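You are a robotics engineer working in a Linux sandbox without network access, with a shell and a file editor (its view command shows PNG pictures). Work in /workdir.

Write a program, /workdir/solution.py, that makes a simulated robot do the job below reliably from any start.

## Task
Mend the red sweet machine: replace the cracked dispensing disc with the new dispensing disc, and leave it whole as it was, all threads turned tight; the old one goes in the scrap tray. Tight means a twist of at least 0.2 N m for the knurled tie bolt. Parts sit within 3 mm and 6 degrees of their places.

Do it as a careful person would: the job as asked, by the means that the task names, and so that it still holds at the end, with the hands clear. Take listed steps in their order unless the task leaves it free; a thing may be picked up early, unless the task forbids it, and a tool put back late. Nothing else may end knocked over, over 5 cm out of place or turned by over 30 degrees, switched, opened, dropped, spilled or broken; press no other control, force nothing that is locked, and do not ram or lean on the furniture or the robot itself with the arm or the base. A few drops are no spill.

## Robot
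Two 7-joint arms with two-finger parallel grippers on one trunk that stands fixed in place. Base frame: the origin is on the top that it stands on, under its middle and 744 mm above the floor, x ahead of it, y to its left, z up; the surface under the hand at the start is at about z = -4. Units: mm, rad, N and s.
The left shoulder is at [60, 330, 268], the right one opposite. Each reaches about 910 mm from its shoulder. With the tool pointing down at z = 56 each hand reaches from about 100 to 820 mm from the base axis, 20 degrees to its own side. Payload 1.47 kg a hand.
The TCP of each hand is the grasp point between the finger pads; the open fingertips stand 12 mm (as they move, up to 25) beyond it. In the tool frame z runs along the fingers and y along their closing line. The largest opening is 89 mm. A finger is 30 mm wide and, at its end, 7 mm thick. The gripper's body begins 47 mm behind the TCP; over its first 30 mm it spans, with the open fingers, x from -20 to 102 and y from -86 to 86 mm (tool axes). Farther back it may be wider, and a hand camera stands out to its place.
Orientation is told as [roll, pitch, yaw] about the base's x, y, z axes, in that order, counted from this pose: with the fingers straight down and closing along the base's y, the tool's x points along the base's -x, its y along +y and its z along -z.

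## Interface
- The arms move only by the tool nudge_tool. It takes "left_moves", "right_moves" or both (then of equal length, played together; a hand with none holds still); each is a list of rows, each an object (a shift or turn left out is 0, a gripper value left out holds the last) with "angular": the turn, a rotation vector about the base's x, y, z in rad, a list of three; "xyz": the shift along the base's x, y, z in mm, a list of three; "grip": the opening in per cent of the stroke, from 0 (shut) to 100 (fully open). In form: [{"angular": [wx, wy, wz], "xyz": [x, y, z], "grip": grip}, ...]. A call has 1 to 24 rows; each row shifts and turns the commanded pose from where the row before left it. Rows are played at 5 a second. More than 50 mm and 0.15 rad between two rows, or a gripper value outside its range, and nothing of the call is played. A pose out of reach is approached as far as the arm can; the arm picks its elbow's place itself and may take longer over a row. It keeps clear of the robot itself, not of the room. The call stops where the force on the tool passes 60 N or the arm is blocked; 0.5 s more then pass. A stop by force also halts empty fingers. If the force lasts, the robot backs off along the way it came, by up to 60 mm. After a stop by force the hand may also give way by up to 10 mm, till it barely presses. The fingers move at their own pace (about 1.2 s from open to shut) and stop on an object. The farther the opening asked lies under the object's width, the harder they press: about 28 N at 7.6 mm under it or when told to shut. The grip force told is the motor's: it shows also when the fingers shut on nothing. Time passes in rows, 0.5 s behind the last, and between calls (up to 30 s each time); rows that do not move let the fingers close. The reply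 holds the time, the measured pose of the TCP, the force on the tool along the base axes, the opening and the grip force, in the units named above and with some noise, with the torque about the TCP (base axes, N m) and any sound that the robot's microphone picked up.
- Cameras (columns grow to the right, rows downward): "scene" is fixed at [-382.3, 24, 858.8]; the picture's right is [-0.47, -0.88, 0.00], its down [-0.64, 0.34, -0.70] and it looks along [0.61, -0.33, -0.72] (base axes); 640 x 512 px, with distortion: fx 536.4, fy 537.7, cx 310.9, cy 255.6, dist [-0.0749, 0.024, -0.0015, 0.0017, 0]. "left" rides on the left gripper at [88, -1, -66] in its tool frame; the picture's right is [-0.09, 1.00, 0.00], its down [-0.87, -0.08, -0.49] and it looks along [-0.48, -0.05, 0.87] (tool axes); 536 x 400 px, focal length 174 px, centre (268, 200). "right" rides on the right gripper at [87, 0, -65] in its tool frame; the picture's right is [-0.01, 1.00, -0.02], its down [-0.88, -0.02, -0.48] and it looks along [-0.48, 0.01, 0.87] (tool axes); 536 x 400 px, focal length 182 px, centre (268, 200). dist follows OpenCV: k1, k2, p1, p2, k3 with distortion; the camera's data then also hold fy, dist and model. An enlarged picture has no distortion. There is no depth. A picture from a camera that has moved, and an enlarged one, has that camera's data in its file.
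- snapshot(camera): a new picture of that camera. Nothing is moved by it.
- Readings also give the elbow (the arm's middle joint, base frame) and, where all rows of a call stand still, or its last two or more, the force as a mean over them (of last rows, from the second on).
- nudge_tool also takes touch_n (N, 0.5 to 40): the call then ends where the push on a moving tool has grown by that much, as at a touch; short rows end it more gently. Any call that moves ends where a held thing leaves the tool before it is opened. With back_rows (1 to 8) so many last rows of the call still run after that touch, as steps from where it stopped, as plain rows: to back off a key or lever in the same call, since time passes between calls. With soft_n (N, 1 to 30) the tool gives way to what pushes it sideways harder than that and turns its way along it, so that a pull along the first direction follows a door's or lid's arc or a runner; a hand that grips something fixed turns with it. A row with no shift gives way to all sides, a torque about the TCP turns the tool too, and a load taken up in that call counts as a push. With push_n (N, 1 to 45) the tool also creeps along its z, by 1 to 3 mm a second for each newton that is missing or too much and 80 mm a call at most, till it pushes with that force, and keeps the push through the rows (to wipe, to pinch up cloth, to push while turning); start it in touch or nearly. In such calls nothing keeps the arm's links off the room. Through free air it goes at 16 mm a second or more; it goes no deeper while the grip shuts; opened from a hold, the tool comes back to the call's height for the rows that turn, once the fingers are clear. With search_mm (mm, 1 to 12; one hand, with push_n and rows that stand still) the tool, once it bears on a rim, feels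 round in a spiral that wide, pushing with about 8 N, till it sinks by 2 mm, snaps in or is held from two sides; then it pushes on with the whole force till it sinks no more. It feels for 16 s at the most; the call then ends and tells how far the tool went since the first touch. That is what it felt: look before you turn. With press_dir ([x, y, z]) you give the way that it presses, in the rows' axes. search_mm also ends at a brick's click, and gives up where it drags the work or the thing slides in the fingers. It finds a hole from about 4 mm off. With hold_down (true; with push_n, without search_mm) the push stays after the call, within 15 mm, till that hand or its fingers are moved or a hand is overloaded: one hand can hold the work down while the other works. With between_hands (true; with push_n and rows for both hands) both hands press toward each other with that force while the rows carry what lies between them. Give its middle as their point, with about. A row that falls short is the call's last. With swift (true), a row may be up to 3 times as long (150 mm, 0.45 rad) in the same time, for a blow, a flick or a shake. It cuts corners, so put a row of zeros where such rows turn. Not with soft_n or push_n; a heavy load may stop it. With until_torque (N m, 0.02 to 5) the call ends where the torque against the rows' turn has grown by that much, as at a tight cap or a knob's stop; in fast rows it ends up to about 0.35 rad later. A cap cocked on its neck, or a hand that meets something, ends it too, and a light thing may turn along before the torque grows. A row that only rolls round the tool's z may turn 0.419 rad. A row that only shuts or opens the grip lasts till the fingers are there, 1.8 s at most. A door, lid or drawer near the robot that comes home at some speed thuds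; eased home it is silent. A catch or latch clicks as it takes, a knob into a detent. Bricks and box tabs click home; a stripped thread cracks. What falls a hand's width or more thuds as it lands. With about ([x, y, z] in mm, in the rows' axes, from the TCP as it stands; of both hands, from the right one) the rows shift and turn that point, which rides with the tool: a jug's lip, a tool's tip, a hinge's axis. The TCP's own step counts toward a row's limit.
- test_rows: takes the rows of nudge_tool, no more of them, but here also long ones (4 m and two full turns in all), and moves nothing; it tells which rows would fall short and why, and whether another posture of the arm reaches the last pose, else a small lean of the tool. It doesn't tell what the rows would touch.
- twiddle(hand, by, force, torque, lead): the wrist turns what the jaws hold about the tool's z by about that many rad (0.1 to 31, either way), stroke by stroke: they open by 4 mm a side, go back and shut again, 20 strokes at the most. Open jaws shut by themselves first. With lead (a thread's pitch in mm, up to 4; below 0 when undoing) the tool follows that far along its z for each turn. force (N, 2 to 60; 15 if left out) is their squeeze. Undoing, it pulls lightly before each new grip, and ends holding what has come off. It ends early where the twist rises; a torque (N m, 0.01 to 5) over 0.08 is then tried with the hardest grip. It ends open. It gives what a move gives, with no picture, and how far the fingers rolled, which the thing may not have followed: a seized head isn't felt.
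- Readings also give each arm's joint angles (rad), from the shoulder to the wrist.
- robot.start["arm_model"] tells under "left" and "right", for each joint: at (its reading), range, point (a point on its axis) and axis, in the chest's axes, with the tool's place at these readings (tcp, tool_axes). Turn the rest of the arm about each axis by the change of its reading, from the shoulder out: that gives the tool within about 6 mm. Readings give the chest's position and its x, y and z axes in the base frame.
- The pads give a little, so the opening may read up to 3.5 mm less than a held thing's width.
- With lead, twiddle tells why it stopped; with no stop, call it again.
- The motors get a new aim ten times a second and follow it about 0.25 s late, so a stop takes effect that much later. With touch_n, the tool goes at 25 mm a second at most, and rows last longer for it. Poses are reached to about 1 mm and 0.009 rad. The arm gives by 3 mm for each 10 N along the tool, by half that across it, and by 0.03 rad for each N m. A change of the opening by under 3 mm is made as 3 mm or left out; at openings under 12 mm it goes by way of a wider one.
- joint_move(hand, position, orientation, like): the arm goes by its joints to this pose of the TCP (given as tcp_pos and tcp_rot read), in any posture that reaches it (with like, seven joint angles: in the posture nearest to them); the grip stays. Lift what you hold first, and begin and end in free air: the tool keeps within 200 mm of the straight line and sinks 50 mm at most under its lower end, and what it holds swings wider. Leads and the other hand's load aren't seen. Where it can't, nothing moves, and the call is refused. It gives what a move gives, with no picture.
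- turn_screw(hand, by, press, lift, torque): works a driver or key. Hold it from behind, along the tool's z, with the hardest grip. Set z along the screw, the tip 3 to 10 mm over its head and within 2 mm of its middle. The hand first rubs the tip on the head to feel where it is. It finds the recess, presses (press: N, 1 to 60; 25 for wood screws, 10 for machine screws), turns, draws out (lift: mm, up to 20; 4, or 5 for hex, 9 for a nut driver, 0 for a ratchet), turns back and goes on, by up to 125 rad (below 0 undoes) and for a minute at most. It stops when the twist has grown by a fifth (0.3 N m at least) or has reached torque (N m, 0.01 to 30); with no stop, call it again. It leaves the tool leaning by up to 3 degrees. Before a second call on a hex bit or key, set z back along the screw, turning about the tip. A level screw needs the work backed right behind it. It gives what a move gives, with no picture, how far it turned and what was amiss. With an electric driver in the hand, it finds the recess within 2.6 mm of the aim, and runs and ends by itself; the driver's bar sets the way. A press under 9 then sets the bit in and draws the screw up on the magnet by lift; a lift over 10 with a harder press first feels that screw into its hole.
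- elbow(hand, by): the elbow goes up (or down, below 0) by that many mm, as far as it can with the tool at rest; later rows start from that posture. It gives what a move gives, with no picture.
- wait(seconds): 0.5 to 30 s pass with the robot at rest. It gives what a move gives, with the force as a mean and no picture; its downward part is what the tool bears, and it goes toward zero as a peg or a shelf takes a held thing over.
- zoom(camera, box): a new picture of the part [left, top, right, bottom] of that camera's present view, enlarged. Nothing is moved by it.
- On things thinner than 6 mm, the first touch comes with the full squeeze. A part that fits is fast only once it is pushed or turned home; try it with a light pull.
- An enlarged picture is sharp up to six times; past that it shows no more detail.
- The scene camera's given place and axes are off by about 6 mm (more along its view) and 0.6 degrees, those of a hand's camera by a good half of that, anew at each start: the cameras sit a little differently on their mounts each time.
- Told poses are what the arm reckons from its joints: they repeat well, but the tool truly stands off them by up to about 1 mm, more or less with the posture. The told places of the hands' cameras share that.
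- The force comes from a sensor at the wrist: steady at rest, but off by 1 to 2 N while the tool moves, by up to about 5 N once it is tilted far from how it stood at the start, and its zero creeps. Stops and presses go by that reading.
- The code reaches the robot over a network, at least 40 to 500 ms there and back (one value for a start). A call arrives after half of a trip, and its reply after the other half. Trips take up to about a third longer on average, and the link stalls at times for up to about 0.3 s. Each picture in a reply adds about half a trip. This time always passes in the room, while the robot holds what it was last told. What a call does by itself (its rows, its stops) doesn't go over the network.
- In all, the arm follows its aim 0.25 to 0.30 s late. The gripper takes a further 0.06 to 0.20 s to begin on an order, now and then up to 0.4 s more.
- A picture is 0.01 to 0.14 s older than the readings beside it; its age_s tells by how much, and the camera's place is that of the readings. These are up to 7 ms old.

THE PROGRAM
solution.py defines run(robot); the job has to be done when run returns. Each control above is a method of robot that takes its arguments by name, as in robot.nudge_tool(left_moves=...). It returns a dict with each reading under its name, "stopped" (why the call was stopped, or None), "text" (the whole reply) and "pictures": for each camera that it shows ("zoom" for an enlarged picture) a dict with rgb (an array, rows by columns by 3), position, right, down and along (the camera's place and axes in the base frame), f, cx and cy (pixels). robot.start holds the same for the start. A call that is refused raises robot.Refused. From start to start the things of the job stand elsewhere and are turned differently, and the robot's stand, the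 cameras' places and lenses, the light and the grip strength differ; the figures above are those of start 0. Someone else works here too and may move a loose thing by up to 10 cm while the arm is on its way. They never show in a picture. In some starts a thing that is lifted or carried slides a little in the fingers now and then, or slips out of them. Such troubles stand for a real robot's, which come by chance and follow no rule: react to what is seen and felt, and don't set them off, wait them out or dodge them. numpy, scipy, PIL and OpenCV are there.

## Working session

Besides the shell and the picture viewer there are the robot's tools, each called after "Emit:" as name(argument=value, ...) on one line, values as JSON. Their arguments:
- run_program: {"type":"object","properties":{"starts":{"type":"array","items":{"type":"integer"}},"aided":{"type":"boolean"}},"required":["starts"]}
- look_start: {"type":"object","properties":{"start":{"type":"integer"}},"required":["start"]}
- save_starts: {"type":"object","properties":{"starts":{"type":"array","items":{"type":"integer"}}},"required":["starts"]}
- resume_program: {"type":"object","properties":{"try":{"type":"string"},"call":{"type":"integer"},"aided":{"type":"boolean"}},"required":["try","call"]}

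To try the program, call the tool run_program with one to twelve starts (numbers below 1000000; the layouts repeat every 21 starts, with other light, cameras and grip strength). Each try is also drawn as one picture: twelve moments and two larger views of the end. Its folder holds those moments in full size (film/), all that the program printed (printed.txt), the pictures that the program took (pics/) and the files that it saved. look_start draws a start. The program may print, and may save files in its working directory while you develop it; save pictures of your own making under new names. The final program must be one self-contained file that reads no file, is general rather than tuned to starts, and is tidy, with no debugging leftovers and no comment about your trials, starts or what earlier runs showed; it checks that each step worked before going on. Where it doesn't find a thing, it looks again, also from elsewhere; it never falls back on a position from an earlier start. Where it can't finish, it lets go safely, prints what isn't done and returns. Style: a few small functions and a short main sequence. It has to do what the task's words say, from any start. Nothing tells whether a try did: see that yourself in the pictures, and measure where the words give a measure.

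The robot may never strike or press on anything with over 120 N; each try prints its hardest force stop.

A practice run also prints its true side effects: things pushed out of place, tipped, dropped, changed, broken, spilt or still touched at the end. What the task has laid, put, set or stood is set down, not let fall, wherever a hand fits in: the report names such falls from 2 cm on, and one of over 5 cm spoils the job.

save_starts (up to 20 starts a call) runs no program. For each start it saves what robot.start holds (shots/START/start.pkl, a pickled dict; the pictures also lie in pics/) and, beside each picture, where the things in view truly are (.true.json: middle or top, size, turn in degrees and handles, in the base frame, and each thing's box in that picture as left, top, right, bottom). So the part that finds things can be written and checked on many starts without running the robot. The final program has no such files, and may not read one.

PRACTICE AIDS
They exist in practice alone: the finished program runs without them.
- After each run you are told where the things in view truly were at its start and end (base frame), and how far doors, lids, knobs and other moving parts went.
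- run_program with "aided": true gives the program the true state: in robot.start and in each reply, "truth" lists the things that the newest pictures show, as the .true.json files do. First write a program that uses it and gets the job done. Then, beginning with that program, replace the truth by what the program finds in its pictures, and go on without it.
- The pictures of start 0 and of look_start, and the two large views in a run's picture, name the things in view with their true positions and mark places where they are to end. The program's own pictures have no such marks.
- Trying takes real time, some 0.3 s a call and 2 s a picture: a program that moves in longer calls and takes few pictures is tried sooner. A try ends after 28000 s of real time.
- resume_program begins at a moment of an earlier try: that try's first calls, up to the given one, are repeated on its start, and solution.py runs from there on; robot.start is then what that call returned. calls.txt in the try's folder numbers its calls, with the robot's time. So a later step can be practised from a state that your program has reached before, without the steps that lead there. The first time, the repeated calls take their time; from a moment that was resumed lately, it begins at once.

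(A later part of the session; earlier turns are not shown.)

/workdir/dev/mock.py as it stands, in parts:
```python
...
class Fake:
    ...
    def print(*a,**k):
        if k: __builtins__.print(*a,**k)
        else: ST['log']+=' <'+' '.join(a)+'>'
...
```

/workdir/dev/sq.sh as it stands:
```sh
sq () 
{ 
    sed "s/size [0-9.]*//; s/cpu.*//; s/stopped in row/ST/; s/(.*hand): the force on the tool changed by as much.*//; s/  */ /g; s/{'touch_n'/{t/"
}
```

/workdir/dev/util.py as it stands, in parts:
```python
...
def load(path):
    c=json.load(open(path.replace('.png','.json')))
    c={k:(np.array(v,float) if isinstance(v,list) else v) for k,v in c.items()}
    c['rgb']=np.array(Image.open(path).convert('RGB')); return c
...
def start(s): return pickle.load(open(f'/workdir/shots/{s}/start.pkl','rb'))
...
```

Emit:
run_program(starts=[13,16,19,3,5,17,12,14,11,4,0,8], aided=true)

```text
start 13: the program ran to its end; ended at 974 s after 589 calls; force stops 0; side effects: the hand isn't clear of gum lid; picture: runs/023_start13/film.png
truly, at the start (base frame, mm): sweet machine body middle [181.0, -147.0, 49.0], turned -174.0 degrees; new dispensing disc middle [-35.0, -231.0, 6.0], turned 15.0 degrees; brush plate middle [182.0, -156.0, 102.0], turned -174.0 degrees; globe collar middle [182.0, -156.0, 92.0], turned -174.0 degrees; sweet machine globe middle [182.0, -156.0, 142.0], turned -174.0 degrees; sweet machine lid middle [182.0, -156.0, 197.0], turned -174.0 degrees; knurled tie bolt middle [182.0, -156.0, 161.0], turned -174.0 degrees; cracked dispensing disc middle [182.0, -156.0, 90.0], turned -174.0 degrees; gum scrap top [227.0, -381.0, -5.0], turned -86.0 degrees; scrap tray middle [227.0, -381.0, 6.0], turned -86.0 degrees
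truly, at the end (base frame, mm): sweet machine body middle [174.0, -158.0, 49.0], turned -102.0 degrees; new dispensing disc middle [-35.0, -231.0, 6.0], turned 15.0 degrees; brush plate middle [183.0, -160.0, 102.0], turned -101.0 degrees; globe collar middle [182.0, -160.0, 92.0], turned -96.0 degrees; sweet machine globe middle [182.0, -160.0, 142.0], turned -97.0 degrees; sweet machine lid middle [182.0, -159.0, 197.0], turned -89.0 degrees; knurled tie bolt middle [182.0, -160.0, 168.0], turned 68.0 degrees; cracked dispensing disc middle [182.0, -160.0, 90.0], turned -98.0 degrees; gum scrap top [227.0, -381.0, -5.0], turned -86.0 degrees; scrap tray middle [227.0, -381.0, 6.0], turned -86.0 degrees; bolt stand middle [53.0, -447.0, 26.0], turned 114.0 degrees
Not done: unscrew the tie bolt
Not done: take off the tie bolt
Not done: take off the lid
Not done: take off the globe
Not done: note turn of the brush plate
Not done: take off the collar
Not done: take off the brush plate
Not done: note turn of the cracked disc
Not done: scrap the cracked disc
Not done: fit the new disc
Not done: fit the brush plate
Not done: fit the collar
Not done: fit the globe
Not done: fit the lid
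Not done: fit the tie bolt
Not done: tighten the tie bolt
calls 589 t 973.7 cpu 38

start 16: the program ran to its end; ended at 920 s after 588 calls; force stops 0; side effects: the hand isn't clear of gum lid; picture: runs/023_start16/film.png
truly, at the start (base frame, mm): sweet machine body middle [157.0, -112.0, 49.0], turned -164.0 degrees; new dispensing disc middle [132.0, -443.0, 7.0], turned 117.0 degrees; brush plate middle [160.0, -120.0, 101.0], turned -164.0 degrees; globe collar middle [160.0, -120.0, 92.0], turned -164.0 degrees; sweet machine globe middle [160.0, -120.0, 141.0], turned -164.0 degrees; sweet machine lid middle [160.0, -120.0, 195.0], turned -164.0 degrees; knurled tie bolt middle [160.0, -120.0, 160.0], turned -164.0 degrees; cracked dispensing disc middle [160.0, -120.0, 90.0], turned -164.0 degrees; gum scrap top [235.0, -595.0, -3.0], turned -85.0 degrees; leaflet middle [467.0, -66.0, 128.0], turned -75.0 degrees; scrap tray middle [235.0, -595.0, 9.0], turned -85.0 degrees
truly, at the end (base frame, mm): sweet machine body middle [167.0, -131.0, 49.0], turned 42.0 degrees; new dispensing disc middle [132.0, -443.0, 7.0], turned 117.0 degrees; brush plate middle [161.0, -125.0, 102.0], turned 44.0 degrees; globe collar middle [162.0, -126.0, 92.0], turned 42.0 degrees; sweet machine globe middle [162.0, -125.0, 141.0], turned 43.0 degrees; sweet machine lid middle [162.0, -125.0, 195.0], turned 45.0 degrees; knurled tie bolt middle [162.0, -125.0, 166.0], turned -169.0 degrees; cracked dispensing disc middle [161.0, -126.0, 90.0], turned 44.0 degrees; gum scrap top [235.0, -595.0, -3.0], turned -85.0 degrees; leaflet middle [467.0, -66.0, 128.0], turned -75.0 degrees
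Not done: unscrew the tie bolt
Not done: take off the tie bolt
Not done: take off the lid
Not done: take off the globe
Not done: note turn of the brush plate
Not done: take off the collar
Not done: take off the brush plate
Not done: note turn of the cracked disc
Not done: scrap the cracked disc
Not done: fit the new disc
Not done: fit the brush plate
Not done: fit the collar
Not done: fit the globe
Not done: fit the lid
Not done: fit the tie bolt
Not done: tighten the tie bolt
calls 588 t 920.1 cpu 38

start 19: the program ran to its end; ended at 837 s after 670 calls; force stops 0; side effects: the hand isn't clear of gum bolt; picture: runs/023_start19/film.png
truly, at the start (base frame, mm): sweet machine body middle [28.0, -169.0, 48.0], turned -138.0 degrees; new dispensing disc middle [-83.0, -407.0, 6.0], turned 111.0 degrees; brush plate middle [33.0, -175.0, 98.0], turned -138.0 degrees; globe collar middle [33.0, -175.0, 89.0], turned -138.0 degrees; sweet machine globe middle [33.0, -175.0, 137.0], turned -138.0 degrees; sweet machine lid middle [33.0, -175.0, 190.0], turned -138.0 degrees; knurled tie bolt middle [33.0, -175.0, 156.0], turned -138.0 degrees; cracked dispensing disc middle [33.0, -175.0, 87.0], turned -138.0 degrees; gum scrap top [130.0, -609.0, -4.0], turned -72.0 degrees; leaflet middle [325.0, -18.0, 126.0], turned -91.0 degrees
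truly, at the end (base frame, mm): sweet machine body middle [28.0, -169.0, 48.0], turned -138.0 degrees; new dispensing disc middle [-83.0, -407.0, 6.0], turned 111.0 degrees; brush plate middle [33.0, -175.0, 98.0], turned -138.0 degrees; globe collar middle [33.0, -175.0, 89.0], turned -138.0 degrees; sweet machine globe middle [33.0, -175.0, 137.0], turned -138.0 degrees; sweet machine lid middle [33.0, -175.0, 190.0], turned -138.0 degrees; knurled tie bolt middle [33.0, -176.0, 162.0], turned 95.0 degrees; cracked dispensing disc middle [33.0, -175.0, 87.0], turned -138.0 degrees; gum scrap top [130.0, -609.0, -4.0], turned -72.0 degrees; leaflet middle [325.0, -18.0, 126.0], turned -91.0 degrees
Not done: unscrew the tie bolt
Not done: take off the tie bolt
Not done: take off the lid
Not done: take off the globe
Not done: note turn of the brush plate
Not done: take off the collar
Not done: take off the brush plate
Not done: note turn of the cracked disc
Not done: scrap the cracked disc
Not done: fit the new disc
Not done: fit the brush plate
Not done: fit the collar
Not done: fit the globe
Not done: fit the lid
Not done: fit the tie bolt
Not done: tighten the tie bolt
calls 670 t 836.6 cpu 42

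start 3: the program ran to its end; ended at 635 s after 340 calls; force stops 0; side effects: none; picture: runs/023_start3/film.png
truly, at the start (base frame, mm): sweet machine body middle [179.0, 169.0, 53.0], turned -137.0 degrees; new dispensing disc middle [27.0, 115.0, 10.0], turned 85.0 degrees; brush plate middle [185.0, 163.0, 105.0], turned -137.0 degrees; globe collar middle [185.0, 163.0, 96.0], turned -137.0 degrees; sweet machine globe middle [185.0, 163.0, 146.0], turned -137.0 degrees; sweet machine lid middle [185.0, 163.0, 200.0], turned -137.0 degrees; knurled tie bolt middle [185.0, 163.0, 165.0], turned -137.0 degrees; cracked dispensing disc middle [185.0, 163.0, 94.0], turned -137.0 degrees; gum scrap top [256.0, -139.0, 0.0], turned -76.0 degrees; scrap tray middle [256.0, -139.0, 12.0], turned -76.0 degrees; leaflet middle [515.0, 525.0, 133.0], turned -89.0 degrees
truly, at the end (base frame, mm): sweet machine body middle [179.0, 169.0, 53.0], turned -137.0 degrees; new dispensing disc middle [185.0, 164.0, 94.0], turned 103.0 degrees; brush plate middle [185.0, 163.0, 105.0], turned -136.0 degrees; globe collar middle [186.0, 164.0, 96.0], turned -140.0 degrees; sweet machine globe middle [185.0, 164.0, 146.0], turned -138.0 degrees; sweet machine lid middle [185.0, 164.0, 200.0], turned -136.0 degrees; knurled tie bolt middle [185.0, 163.0, 165.0], turned 68.0 degrees; cracked dispensing disc middle [256.0, -139.0, 14.0], turned -156.0 degrees
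calls 340 t 634.8 cpu 67

start 5: the program ran to its end; ended at 703 s after 329 calls; force stops 0; side effects: none; picture: runs/023_start5/film.png
truly, at the start (base frame, mm): sweet machine body middle [155.0, 160.0, 49.0], turned -71.0 degrees; new dispensing disc middle [-36.0, 143.0, 9.0], turned -111.0 degrees; brush plate middle [162.0, 162.0, 98.0], turned -71.0 degrees; globe collar middle [162.0, 162.0, 90.0], turned -71.0 degrees; sweet machine globe middle [162.0, 162.0, 136.0], turned -71.0 degrees; sweet machine lid middle [162.0, 162.0, 187.0], turned -71.0 degrees; knurled tie bolt middle [162.0, 162.0, 154.0], turned -71.0 degrees; cracked dispensing disc middle [162.0, 162.0, 87.0], turned -71.0 degrees; gum scrap top [176.0, -129.0, -1.0], turned -72.0 degrees; leaflet middle [468.0, 421.0, 130.0], turned -93.0 degrees
truly, at the end (base frame, mm): sweet machine body middle [155.0, 159.0, 49.0], turned -71.0 degrees; new dispensing disc middle [162.0, 162.0, 87.0], turned 48.0 degrees; brush plate middle [163.0, 162.0, 99.0], turned -72.0 degrees; globe collar middle [162.0, 161.0, 90.0], turned -71.0 degrees; sweet machine globe middle [161.0, 162.0, 136.0], turned -67.0 degrees; sweet machine lid middle [162.0, 162.0, 187.0], turned -72.0 degrees; knurled tie bolt middle [162.0, 162.0, 154.0], turned 99.0 degrees; cracked dispensing disc middle [175.0, -125.0, 12.0], turned -52.0 degrees; gum scrap top [176.0, -129.0, -1.0], turned -72.0 degrees; scrap tray middle [176.0, -129.0, 10.0], turned -72.0 degrees
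calls 328 t 702.7 cpu 73

start 17: the program ran to its end; ended at 754 s after 474 calls; force stops 0; side effects: the hand isn't clear of gum bolt; picture: runs/023_start17/film.png
truly, at the start (base frame, mm): sweet machine body middle [121.0, -116.0, 45.0], turned 94.0 degrees; new dispensing disc middle [319.0, -41.0, 4.0], turned -55.0 degrees; brush plate middle [113.0, -116.0, 96.0], turned 94.0 degrees; globe collar middle [113.0, -116.0, 87.0], turned 94.0 degrees; sweet machine globe middle [113.0, -116.0, 135.0], turned 94.0 degrees; sweet machine lid middle [113.0, -116.0, 187.0], turned 94.0 degrees; knurled tie bolt middle [113.0, -116.0, 153.0], turned 94.0 degrees; cracked dispensing disc middle [113.0, -116.0, 85.0], turned 94.0 degrees; gum scrap top [307.0, 216.0, -6.0], turned 37.0 degrees; bolt stand middle [506.0, 62.0, 23.0], turned 99.0 degrees
truly, at the end (base frame, mm): sweet machine body middle [98.0, -102.0, 45.0], turned 138.0 degrees; new dispensing disc middle [319.0, -41.0, 4.0], turned -55.0 degrees; brush plate middle [92.0, -109.0, 96.0], turned 138.0 degrees; globe collar middle [93.0, -109.0, 87.0], turned 138.0 degrees; sweet machine globe middle [94.0, -109.0, 135.0], turned 141.0 degrees; sweet machine lid middle [94.0, -108.0, 187.0], turned 143.0 degrees; knurled tie bolt middle [93.0, -108.0, 160.0], turned 133.0 degrees; cracked dispensing disc middle [93.0, -109.0, 85.0], turned 138.0 degrees; gum scrap top [307.0, 216.0, -6.0], turned 37.0 degrees; leaflet middle [-307.0, -103.0, 118.0], turned 68.0 degrees
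Trying again: stopped in row 14 (right hand): the held thing left the tool; the commanded pose is now the measured one.
Trying again: the lid is not where it should be.
Not done: unscrew the tie bolt
Not done: take off the tie bolt
Not done: take off the lid
Not done: take off the globe
Not done: note turn of the brush plate
Not done: take off the collar
Not done: take off the brush plate
Not done: note turn of the cracked disc
Not done: scrap the cracked disc
Not done: fit the new disc
Not done: fit the brush plate
Not done: fit the collar
Not done: fit the globe
Not done: fit the lid
Not done: fit the tie bolt
Not done: tighten the tie bolt
calls 474 t 753.9 cpu 38

start 12: the program ran to its end; ended at 744 s after 470 calls; force stops 0; side effects: the hand isn't clear of gum bolt; picture: runs/023_start12/film.png
truly, at the start (base frame, mm): sweet machine body middle [474.0, -196.0, 55.0], turned -13.0 degrees; new dispensing disc middle [643.0, -360.0, 11.0], turned -13.0 degrees; brush plate middle [476.0, -187.0, 109.0], turned -13.0 degrees; globe collar middle [476.0, -187.0, 100.0], turned -13.0 degrees; sweet machine globe middle [476.0, -187.0, 151.0], turned -13.0 degrees; sweet machine lid middle [476.0, -187.0, 207.0], turned -13.0 degrees; knurled tie bolt middle [476.0, -187.0, 171.0], turned -13.0 degrees; cracked dispensing disc middle [476.0, -187.0, 97.0], turned -13.0 degrees; gum scrap top [882.0, -245.0, 0.0], turned -12.0 degrees; leaflet middle [429.0, 101.0, 136.0], turned -6.0 degrees
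truly, at the end (base frame, mm): sweet machine body middle [482.0, -201.0, 55.0], turned 42.0 degrees; new dispensing disc middle [643.0, -360.0, 11.0], turned -13.0 degrees; brush plate middle [475.0, -194.0, 109.0], turned 42.0 degrees; globe collar middle [475.0, -194.0, 100.0], turned 43.0 degrees; sweet machine globe middle [474.0, -193.0, 151.0], turned 44.0 degrees; sweet machine lid middle [473.0, -192.0, 207.0], turned 48.0 degrees; knurled tie bolt middle [474.0, -193.0, 176.0], turned -84.0 degrees; cracked dispensing disc middle [476.0, -194.0, 97.0], turned 43.0 degrees; gum scrap top [882.0, -245.0, 0.0], turned -12.0 degrees; leaflet middle [429.0, 101.0, 136.0], turned -6.0 degrees
Trying again: stopped in row 12 (right hand): the held thing left the tool; the commanded pose is now the measured one.
Trying again: the lid is not where it should be.
Not done: unscrew the tie bolt
Not done: take off the tie bolt
Not done: take off the lid
Not done: take off the globe
Not done: note turn of the brush plate
Not done: take off the collar
Not done: take off the brush plate
Not done: note turn of the cracked disc
Not done: scrap the cracked disc
Not done: fit the new disc
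Not done: fit the brush plate
Not done: fit the collar
Not done: fit the globe
Not done: fit the lid
Not done: fit the tie bolt
Not done: tighten the tie bolt
calls 470 t 743.9 cpu 39

start 14: the program ran to its end; ended at 643 s after 467 calls; force stops 1, the hardest at 65 N; side effects: the hand isn't clear of gum lid; picture: runs/023_start14/film.png
truly, at the start (base frame, mm): sweet machine body middle [617.0, -235.0, 54.0], turned 7.0 degrees; new dispensing disc middle [722.0, -409.0, 9.0], turned -75.0 degrees; brush plate middle [615.0, -227.0, 109.0], turned 7.0 degrees; globe collar middle [615.0, -227.0, 99.0], turned 7.0 degrees; sweet machine globe middle [615.0, -227.0, 151.0], turned 7.0 degrees; sweet machine lid middle [615.0, -227.0, 207.0], turned 7.0 degrees; knurled tie bolt middle [615.0, -227.0, 171.0], turned 7.0 degrees; cracked dispensing disc middle [615.0, -227.0, 96.0], turned 7.0 degrees; gum scrap top [869.0, -231.0, -2.0], turned -16.0 degrees; leaflet middle [352.0, 84.0, 127.0], turned -3.0 degrees
truly, at the end (base frame, mm): sweet machine body middle [642.0, -222.0, 54.0], turned 34.0 degrees; new dispensing disc middle [722.0, -409.0, 9.0], turned -75.0 degrees; brush plate middle [636.0, -214.0, 109.0], turned 34.0 degrees; globe collar middle [637.0, -214.0, 99.0], turned 34.0 degrees; sweet machine globe middle [636.0, -214.0, 151.0], turned 23.0 degrees; sweet machine lid middle [636.0, -214.0, 207.0], turned 18.0 degrees; knurled tie bolt middle [637.0, -215.0, 176.0], turned -80.0 degrees; cracked dispensing disc middle [637.0, -214.0, 96.0], turned 34.0 degrees; gum scrap top [869.0, -231.0, -2.0], turned -16.0 degrees; bolt stand middle [834.0, -367.0, 25.0], turned -46.0 degrees; scrap tray middle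 [869.0, -231.0, 9.0], turned -16.0 degrees; leaflet middle [352.0, 84.0, 127.0], turned -3.0 degrees
Trying again: stopped (right hand): the force on the tool passed its limit at 65 N (the readings are from after the stop); the commanded pose is now the measured one.
Trying again: the lid is not where it should be.
Not done: unscrew the tie bolt
Not done: take off the tie bolt
Not done: take off the lid
Not done: take off the globe
Not done: note turn of the brush plate
Not done: take off the collar
Not done: take off the brush plate
Not done: note turn of the cracked disc
Not done: scrap the cracked disc
Not done: fit the new disc
Not done: fit the brush plate
Not done: fit the collar
Not done: fit the globe
Not done: fit the lid
Not done: fit the tie bolt
Not done: tighten the tie bolt
calls 467 t 642.9 cpu 39

start 11: the program ran to its end; ended at 620 s after 340 calls; force stops 0; side effects: none; picture: runs/023_start11/film.png
truly, at the start (base frame, mm): sweet machine body middle [201.0, 67.0, 55.0], turned -29.0 degrees; new dispensing disc middle [-13.0, 197.0, 12.0], turned 134.0 degrees; brush plate middle [205.0, 74.0, 109.0], turned -29.0 degrees; globe collar middle [205.0, 74.0, 99.0], turned -29.0 degrees; sweet machine globe middle [205.0, 74.0, 150.0], turned -29.0 degrees; sweet machine lid middle [205.0, 74.0, 205.0], turned -29.0 degrees; knurled tie bolt middle [205.0, 74.0, 169.0], turned -29.0 degrees; cracked dispensing disc middle [205.0, 74.0, 97.0], turned -29.0 degrees; gum scrap top [224.0, -208.0, 1.0], turned -103.0 degrees; leaflet middle [469.0, 357.0, 136.0], turned -77.0 degrees
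truly, at the end (base frame, mm): sweet machine body middle [202.0, 66.0, 55.0], turned -29.0 degrees; new dispensing disc middle [206.0, 73.0, 97.0], turned -149.0 degrees; brush plate middle [207.0, 73.0, 109.0], turned -29.0 degrees; globe collar middle [205.0, 73.0, 99.0], turned -28.0 degrees; sweet machine globe middle [206.0, 74.0, 150.0], turned -25.0 degrees; sweet machine lid middle [206.0, 73.0, 205.0], turned -28.0 degrees; knurled tie bolt middle [206.0, 73.0, 169.0], turned -94.0 degrees; cracked dispensing disc middle [223.0, -206.0, 16.0], turned -63.0 degrees; gum scrap top [224.0, -208.0, 1.0], turned -103.0 degrees
calls 340 t 619.8 cpu 73

start 4: the program ran to its end; ended at 1035 s after 587 calls; force stops 0; side effects: the hand isn't clear of gum bolt; picture: runs/023_start4/film.png
truly, at the start (base frame, mm): sweet machine body middle [142.0, 101.0, 50.0], turned -77.0 degrees; new dispensing disc middle [152.0, -156.0, 9.0], turned -51.0 degrees; brush plate middle [150.0, 103.0, 100.0], turned -77.0 degrees; globe collar middle [150.0, 103.0, 91.0], turned -77.0 degrees; sweet machine globe middle [150.0, 103.0, 139.0], turned -77.0 degrees; sweet machine lid middle [150.0, 103.0, 190.0], turned -77.0 degrees; knurled tie bolt middle [150.0, 103.0, 157.0], turned -77.0 degrees; cracked dispensing disc middle [150.0, 103.0, 89.0], turned -77.0 degrees; gum scrap top [302.0, -361.0, -1.0], turned -72.0 degrees; leaflet middle [463.0, 207.0, 139.0], turned -67.0 degrees
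truly, at the end (base frame, mm): sweet machine body middle [142.0, 101.0, 50.0], turned -77.0 degrees; new dispensing disc middle [152.0, -156.0, 9.0], turned -51.0 degrees; brush plate middle [150.0, 103.0, 100.0], turned -77.0 degrees; globe collar middle [150.0, 102.0, 91.0], turned -77.0 degrees; sweet machine globe middle [150.0, 102.0, 139.0], turned -77.0 degrees; sweet machine lid middle [150.0, 102.0, 190.0], turned -77.0 degrees; knurled tie bolt middle [150.0, 102.0, 162.0], turned 13.0 degrees; cracked dispensing disc middle [150.0, 102.0, 89.0], turned -77.0 degrees; gum scrap top [302.0, -361.0, -1.0], turned -72.0 degrees; leaflet middle [463.0, 207.0, 139.0], turned -67.0 degrees
Not done: unscrew the tie bolt
Not done: take off the tie bolt
Not done: take off the lid
Not done: take off the globe
Not done: note turn of the brush plate
Not done: take off the collar
Not done: take off the brush plate
Not done: note turn of the cracked disc
Not done: scrap the cracked disc
Not done: fit the new disc
Not done: fit the brush plate
Not done: fit the collar
Not done: fit the globe
Not done: fit the lid
Not done: fit the tie bolt
Not done: tighten the tie bolt
calls 587 t 1035.0 cpu 40

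start 0: the program ran to its end; ended at 995 s after 587 calls; force stops 0; side effects: the hand isn't clear of gum lid; picture: runs/023_start0/film.png
truly, at the start (base frame, mm): sweet machine body middle [177.0, -164.0, 50.0], turned -53.0 degrees; new dispensing disc middle [90.0, -470.0, 9.0], turned 84.0 degrees; brush plate middle [184.0, -159.0, 99.0], turned -53.0 degrees; globe collar middle [184.0, -159.0, 91.0], turned -53.0 degrees; sweet machine globe middle [184.0, -159.0, 137.0], turned -53.0 degrees; sweet machine lid middle [184.0, -159.0, 188.0], turned -53.0 degrees; knurled tie bolt middle [184.0, -159.0, 156.0], turned -53.0 degrees; cracked dispensing disc middle [184.0, -159.0, 88.0], turned -53.0 degrees; gum scrap top [273.0, -561.0, 0.0], turned -74.0 degrees; leaflet middle [461.0, -29.0, 139.0], turned -70.0 degrees; scrap tray middle [273.0, -561.0, 11.0], turned -74.0 degrees
truly, at the end (base frame, mm): sweet machine body middle [190.0, -157.0, 50.0], turned 145.0 degrees; new dispensing disc middle [90.0, -470.0, 9.0], turned 84.0 degrees; brush plate middle [185.0, -163.0, 99.0], turned 145.0 degrees; globe collar middle [185.0, -163.0, 91.0], turned 147.0 degrees; sweet machine globe middle [185.0, -164.0, 137.0], turned 143.0 degrees; sweet machine lid middle [185.0, -163.0, 189.0], turned 149.0 degrees; knurled tie bolt middle [185.0, -163.0, 161.0], turned 20.0 degrees; cracked dispensing disc middle [185.0, -163.0, 88.0], turned 147.0 degrees; gum scrap top [273.0, -561.0, 0.0], turned -74.0 degrees; leaflet middle [461.0, -29.0, 139.0], turned -70.0 degrees
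Not done: unscrew the tie bolt
Not done: take off the tie bolt
Not done: take off the lid
Not done: take off the globe
Not done: note turn of the brush plate
Not done: take off the collar
Not done: take off the brush plate
Not done: note turn of the cracked disc
Not done: scrap the cracked disc
Not done: fit the new disc
Not done: fit the brush plate
Not done: fit the collar
Not done: fit the globe
Not done: fit the lid
Not done: fit the tie bolt
Not done: tighten the tie bolt
calls 587 t 995.4 cpu 38

start 8: the program ran to its end; ended at 976 s after 586 calls; force stops 0; side effects: the hand isn't clear of gum bolt; picture: runs/023_start8/film.png
truly, at the start (base frame, mm): sweet machine body middle [193.0, -176.0, 51.0], turned 72.0 degrees; new dispensing disc middle [205.0, 8.0, 7.0], turned 57.0 degrees; brush plate middle [185.0, -173.0, 105.0], turned 72.0 degrees; globe collar middle [185.0, -173.0, 95.0], turned 72.0 degrees; sweet machine globe middle [185.0, -173.0, 146.0], turned 72.0 degrees; sweet machine lid middle [185.0, -173.0, 202.0], turned 72.0 degrees; knurled tie bolt middle [185.0, -173.0, 166.0], turned 72.0 degrees; cracked dispensing disc middle [185.0, -173.0, 93.0], turned 72.0 degrees; gum scrap top [87.0, 161.0, -3.0], turned 96.0 degrees
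truly, at the end (base frame, mm): sweet machine body middle [179.0, -181.0, 51.0], turned -41.0 degrees; new dispensing disc middle [205.0, 8.0, 7.0], turned 57.0 degrees; brush plate middle [185.0, -175.0, 105.0], turned -41.0 degrees; globe collar middle [185.0, -175.0, 95.0], turned -39.0 degrees; sweet machine globe middle [185.0, -176.0, 146.0], turned -44.0 degrees; sweet machine lid middle [187.0, -175.0, 202.0], turned -25.0 degrees; knurled tie bolt middle [188.0, -176.0, 181.0], turned 172.0 degrees; cracked dispensing disc middle [185.0, -175.0, 93.0], turned -41.0 degrees; gum scrap top [87.0, 161.0, -3.0], turned 96.0 degrees; scrap tray middle [87.0, 161.0, 9.0], turned 96.0 degrees
Not done: unscrew the tie bolt
Not done: take off the tie bolt
Not done: take off the lid
Not done: take off the globe
Not done: note turn of the brush plate
Not done: take off the collar
Not done: take off the brush plate
Not done: note turn of the cracked disc
Not done: scrap the cracked disc
Not done: fit the new disc
Not done: fit the brush plate
Not done: fit the collar
Not done: fit the globe
Not done: fit the lid
Not done: fit the tie bolt
Not done: tighten the tie bolt
calls 586 t 976.2 cpu 37
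```

```bash
cd /workdir; source dev/sq.sh; grep -A22 '===== unscrew' runs/023_start4/log.txt | head -24 | sq | cut -c1-200; echo; grep -A48 '===== unscrew' runs/023_start3/log.txt | sq | cut -c1-170;  python3 -c "
import pickle; s=pickle.load(open('shots/0/start.pkl','rb'))['arm_model']
for k in s: print(k, s[k]['axis'][6], s[k]['tool_axes'][2])"
```

```text
 35 91.0 ===== unscrew tie bolt
 36 95.0 . joint r [ 1.66 -0.13 -0.27 1.87 -0.04 1.4 2.8 ] > [148.9 102.8 335.7] F [-0.1 0. 0. ] T [ 0.01 -0.01 0. ] w 88.7 
 37 95.0 measure lid True score 0.44 [150.02 102.42 171.64] yaw -0.0 moved [ 0.2 -0.18 -0.18] err [ 0.02 -0.58 0.34] true yaw -77.0 tilt 0 z [172.0, 209.0] 
 38 97.9 . nudge r 2r [ 0.9 -0.2 -77.8] 0.00 > [150.7 102.4 258.1] F [-0.1 0. -0.1] T [ 0.01 -0.01 0.01] w 40.9 
 39 100.1 . nudge r 6r [ -0.9 0.2 -22.2] -0.00 {t: 4} > [150.6 102.3 235.7] F [-0.1 0. 0. ] T [ 0.01 -0.02 0. ] w 40.9 
 40 101.9 . nudge r 1r [0. 0. 0.] 0.00 > [150. 102.4 236.2] F [-2.6 -0.8 0.6] T [0.03 0.01 0.01] w 27.9 
 41 105.1 . nudge r 11r [0. 0. 0.] 1.50 {'push_n': 9} > [150.4 103.2 236.4] F [-1.5 -1.9 7.9] T [-0.17 -0.01 -0.02] w 27.9 
 42 107.1 . nudge r 1r [0. 0. 0.] 0.00 > [150.4 103.2 236.3] F [-0.2 0. -0.3] T [ 0.01 -0.02 0. ] w 40.5 
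 43 109.1 . nudge r 4r [0. 0. 0.] 1.50 > [150.3 102.4 231.2] F [-0.1 0. -0.2] T [ 0. -0.02 0.01] w 40.5 
 44 114.5 . nudge r 22r [ 0.3 -0.1 4.7] -3.00 > [150.1 102.2 235.9] F [-0.4 -0.4 -0.3] T [ 0.04 -0.05 0. ] w 40.5 
 45 116.3 . nudge r 1r [0. 0. 0.] 0.00 > [149.9 102.5 235.8] F [-0.3 -0.1 -0.2] T [ 0.02 -0.02 0. ] w 27.9 
 46 120.1 . nudge r 14r [0. 0. 0.9] 5.60 > [149.7 102.7 236.4] F [-2.9 1. 0.3] T [ 0.01 -0.04 -0.01] w 27.9 
 47 121.7 . nudge r 1r [0. 0. 0.] 0.00 > [150.5 102. 236.1] F [-0.3 0. 0. ] T [ 0. -0.03 0. ] w 40.9 
 48 124.5 . nudge r 14r [0. 0. 0.] 5.59 > [149.8 101.7 236.1] F [ 0.1 -0.2 0. ] T [0.03 0.02 0. ] w 40.9 
 48 124.5 DRIFT 225 gap -26 [ 1.7 -0.1 -0.33 2.12 -0.03 1.11 -2.82] [ 3.06 -0.96 -1.26 2.05 -0.9 1.52 -3.06]
 49 125.9 . nudge r 2r [0.8 0.6 0.7] -0.23 > [151.3 102.2 237. ] F [ 0. -0.2 -0.2] T [0.04 0. 0. ] w 40.9 
 49 125.9 DRIFT 13 gap -21 [ 3.06 -0.96 -1.26 2.05 -0.89 1.52 -2.83] [ 3.04 -0.91 -1.27 2.06 -0.85 1.49 -2.85]
 50 127.7 . nudge r 1r [0. 0. 0.] 0.00 > [150.3 101.5 237.7] F [-2.6 -0.9 0.2] T [0. 0. 0.01] w 27.9 
 51 128.9 . nudge r 14r [0. 0. 0.9] 5.60 > [150.7 101.5 237.7] F [-2.4 3. 0. ] T [ 0.03 0.06 -0.02] w 27.9 
 51 128.9 DRIFT 17 gap -27 [ 3.03 -0.91 -1.26 2.06 -0.85 1.48 -2.86] [ 3.06 -0.98 -1.25 2.05 -0.9 1.53 -3.07]
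 52 130.5 . nudge r 1r [0. 0. 0.] 0.00 > [151. 100.8 237.5] F [-0.1 0.2 0. ] T [-0.02 -0.02 0. ] w 40.5 
 53 131.7 . nudge r 1r [0. 0. 0.] 0.20 > [150.6 99.8 237.4] F [-0.5 -0.3 0. ] T [ 0.04 -0.07 0. ] w 40.5 
 53 131.7 DRIFT 0 gap -26 [ 3.06 -0.98 -1.25 2.06 -0.9 1.53 -3.06] [ 3.06 -0.98 -1.25 2.06 -0.9 1.53 -3.06]
--

 35 78.3 ===== unscrew tie bolt
 36 82.0 . joint l [ 0.97 -0.93 -0.02 2.41 -0.02 1.66 -2.71] > [184.4 163.3 345.8] F [ 0.2 0.2 -0.3] T [-0.02 0.02 0. ] w 88.7 
 37 82.0 measure lid True score 0.43 [184.86 162.93 180.56] yaw -0.0 moved [-0.24 -0.19 0.48] err [-0.14 -0.07 0.08] true yaw -137.0 tilt 0 z [181.0, 219.0] 
 38 84.0 . nudge l 2r [ 0.7 -0.2 -77.7] -0.00 > [185.5 163.3 268.5] F [0.2 0.1 0. ] T [0. 0.02 0. ] w 41.9 
 39 85.8 . nudge l 6r [ -0.4 -0.2 -22.4] 0.00 {t: 4} > [185.4 163.4 246. ] F [ 0.3 0.2 -0.4] T [-0.03 0.03 0. ] w 41.9 
 40 87.3 . nudge l 1r [0. 0. 0.] 0.00 > [185.1 162.9 246.3] F [-0.9 -2. -0.1] T [-0.07 0.06 0. ] w 29.2 
 41 90.1 . nudge l 11r [0. 0. 0.] 1.50 {'push_n': 9} > [185. 163. 246.4] F [-4. 3.4 9.1] T [-0.03 -0.1 -0.02] w 29.2 
 41 90.1 DRIFT 92 gap 28 [ 0.98 -1. -0.04 2.73 -0.03 1.41 -2.71] [ 0.56 -1.04 0.26 2.72 0.22 1.45 -1.5 ]
 42 91.7 . nudge l 1r [0. 0. 0.] 0.00 > [185. 163.1 246.3] F [-0.2 -0.2 0.2] T [ 0.04 -0.04 0. ] w 41.9 
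 43 93.0 . nudge l 3r [0. 0. 0.] -1.21 > [184.8 163.4 241.9] F [-0.2 0.6 -0.3] T [-0.08 -0.04 0. ] w 41.9 
 43 93.0 DRIFT 80 gap 24 [ 0.56 -1.04 0.26 2.72 0.22 1.45 -1.5 ] [ 0.93 -1. 0. 2.74 0. 1.4 -2.45]
 44 94.2 . nudge l 3r [0.6 0. 4.3] -0.29 > [185.3 163. 246.4] F [-0.4 0.4 -0.1] T [-0.04 -0.06 -0.01] w 41.9 
 45 95.6 . nudge l 1r [0. 0. 0.] 0.00 > [185.2 162.9 246.5] F [-0.6 -0.6 0.1] T [-0.02 -0.01 -0.01] w 29.2 
 46 99.1 . nudge l 14r [0. 0. 0.9] 5.60 > [185.3 162.6 247.5] F [-5.3 -0.9 1.6] T [ 0.08 -0.24 -0.02] w 29.2 
 46 99.1 DRIFT 385 gap -112 [ 1.01 -1. -0.07 2.73 -0.05 1.41 -2.68] [-0.62 -1.68 0.66 2.6 0.78 2.1 1.7 ]
 47 100.7 . nudge l 1r [0. 0. 0.] 0.00 > [185.3 162.6 247.4] F [ 0.2 0.2 -0.2] T [-0.01 0.03 0. ] w 41.9 
 48 103.5 . nudge l 11r [0. 0. 0.] -4.37 > [185.4 163.4 247.6] F [ 0.2 0.2 -0.4] T [-0.01 0.02 0. ] w 41.9 
 48 103.5 DRIFT 332 gap 29 [-0.62 -1.68 0.67 2.6 0.78 2.09 1.7 ] [ 0.65 -1.02 0.19 2.72 0.17 1.43 -1.72]
 49 106.0 . nudge l 9r [ 0. 0. -0.7] -1.23 > [185.6 163.3 246.9] F [-0.1 0.3 -0.4] T [-0.05 -0.01 0.01] w 41.9 
 49 106.0 DRIFT 83 gap 29 [ 0.65 -1.02 0.19 2.72 0.17 1.43 -1.72] [ 1.02 -1. -0.07 2.73 -0.05 1.41 -2.68]
 50 107.2 . nudge l 1r [0. 0. 0.] 0.00 > [185.4 163. 246.9] F [-1.2 -1. -0.4] T [-0.09 -0.02 -0.01] w 29.2 
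 51 110.6 . nudge l 14r [0. 0. 0.9] 5.60 > [185.5 162.6 248. ] F [-2.5 2.2 1.1] T [ 0.03 -0.32 -0.01] w 29.2 
 51 110.6 DRIFT 387 gap -111 [ 1.02 -1. -0.07 2.73 -0.05 1.41 -2.68] [-0.62 -1.68 0.66 2.6 0.78 2.1 1.69]
 52 111.9 . nudge l 1r [0. 0. 0.] 0.00 > [185.5 162.6 247.9] F [0. 0.5 0. ] T [-0.07 -0.01 0. ] w 41.9 
 53 114.7 . nudge l 11r [0. 0. 0.] -4.37 > [185.3 163.5 247.9] F [-0.2 -0.1 -0.3] T [ 0.03 -0.04 0.01] w 41.9 
 53 114.7 DRIFT 332 gap 29 [-0.62 -1.68 0.66 2.6 0.78 2.1 1.69] [ 0.65 -1.02 0.2 2.72 0.17 1.44 -1.71]
 54 117.1 . nudge l 9r [ 0.1 -0.1 -0.3] -1.23 > [185.6 163.4 248. ] F [-0.5 0.1 -0.8] T [-0.01 -0.08 0. ] w 41.9 
 54 117.1 DRIFT 84 gap 29 [ 0.65 -1.02 0.2 2.72 0.17 1.44 -1.71] [ 1.02 -1. -0.07 2.72 -0.05 1.42 -2.68]
 55 118.5 . nudge l 1r [0. 0. 0.] 0.00 > [185.3 163. 248. ] F [-1.6 -2.4 -0.6] T [-0.01 -0.02 -0.02] w 28.8 
 56 122.0 . nudge l 14r [0. 0. 0.9] 5.60 > [185.4 162.4 249.1] F [-2.4 -2.6 -0.1] T [-0.03 -0.01 -0.01] w 28.8 
 56 122.0 DRIFT 387 gap -112 [ 1.02 -1. -0.07 2.72 -0.05 1.42 -2.68] [-0.62 -1.68 0.66 2.6 0.78 2.1 1.69]
 57 123.6 . nudge l 1r [0. 0. 0.] 0.00 > [185.4 162.4 249. ] F [ 0. 0.2 -0.3] T [-0.02 -0.01 -0.01] w 41.9 
 58 126.4 . nudge l 11r [0. 0. 0.] -4.37 > [185.4 163.3 249.4] F [ 0.4 0.6 -0.3] T [-0.06 0.04 -0.01] w 41.9 
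 58 126.4 DRIFT 333 gap 31 [-0.62 -1.68 0.66 2.6 0.78 2.1 1.69] [ 0.65 -1.02 0.19 2.72 0.17 1.44 -1.71]
 59 128.9 . nudge l 9r [ 0. 0.1 -1.1] -1.23 > [185.6 163.6 249. ] F [ 0. 0.3 -0.1] T [-0.04 0. -0.01] w 41.9 
 59 128.9 DRIFT 84 gap 30 [ 0.65 -1.02 0.19 2.72 0.17 1.44 -1.71] [ 1.02 -0.99 -0.07 2.72 -0.05 1.42 -2.68]
 60 130.8 . nudge l 1r [0. 0. 0.] 0.00 > [185.2 163.1 249.1] F [-1.4 -2. -0.2] T [-0.04 0.01 -0.02] w 29.2 
 61 134.2 . nudge l 14r [0. 0. 0.9] 5.60 > [185.4 162.8 250.2] F [-3.2 1.4 1.7] T [ 0.08 -0.08 -0.01] w 29.2 
 61 134.2 DRIFT 387 gap -112 [ 1.02 -0.99 -0.07 2.72 -0.05 1.42 -2.68] [-0.63 -1.68 0.66 2.59 0.78 2.1 1.69]
 62 135.9 . nudge l 1r [0. 0. 0.] 0.00 > [185.5 162.8 250.1] F [-0.5 0.2 -0.1] T [-0.02 -0.08 0. ] w 41.9 
 63 138.7 . nudge l 11r [0. 0. 0.] -4.37 > [185.6 163. 249.8] F [-0.1 0.3 -0.3] T [-0.04 -0.02 -0.01] w 41.9 
 63 138.7 DRIFT 335 gap 31 [-0.63 -1.67 0.66 2.59 0.78 2.1 1.69] [ 0.65 -1.02 0.19 2.72 0.17 1.44 -1.72]
 64 141.1 . nudge l 9r [-0.2 0.4 -0.8] -1.23 > [185.7 163.5 249.2] F [-0.6 0. 0. ] T [ 0.01 -0.09 -0.01] w 41.9 
 64 141.1 DRIFT 82 gap 31 [ 0.65 -1.02 0.19 2.72 0.17 1.44 -1.72] [ 1.01 -1.01 -0.07 2.72 -0.05 1.42 -2.67]
 65 142.5 . nudge l 1r [0. 0. 0.] 0.00 > [185.4 163. 249.3] F [-0.5 -0.1 -0.2] T [-0.06 -0.02 0.01] w 29.2 
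 66 146.0 . nudge l 14r [0. 0. 0.9] 5.60 > [185.4 162.8 250.3] F [-2.9 -2.6 1.1] T [-0.08 0.06 -0.02] w 29.2 
 66 146.0 DRIFT 388 gap -112 [ 1.01 -1.01 -0.07 2.72 -0.05 1.42 -2.67] [-0.63 -1.68 0.66 2.59 0.78 2.1 1.69]
 67 147.4 . nudge l 1r [0. 0. 0.] 0.00 > [185.5 162.7 250.2] F [-0.3 0.1 -0.4] T [-0.01 -0.05 -0.01] w 41.9 
 68 150.2 . nudge l 11r [0. 0. 0.] -4.37 > [185.1 163.3 250.3] F [-0.5 0.1 -0.4] T [-0.01 -0.08 -0.01] w 41.9 
left [0.0, -0.0002, 1.0] [0.0, 0.0002, -1.0]
right [-0.0009, 0.0014, -1.0] [-0.0009, 0.0014, -1.0]
```

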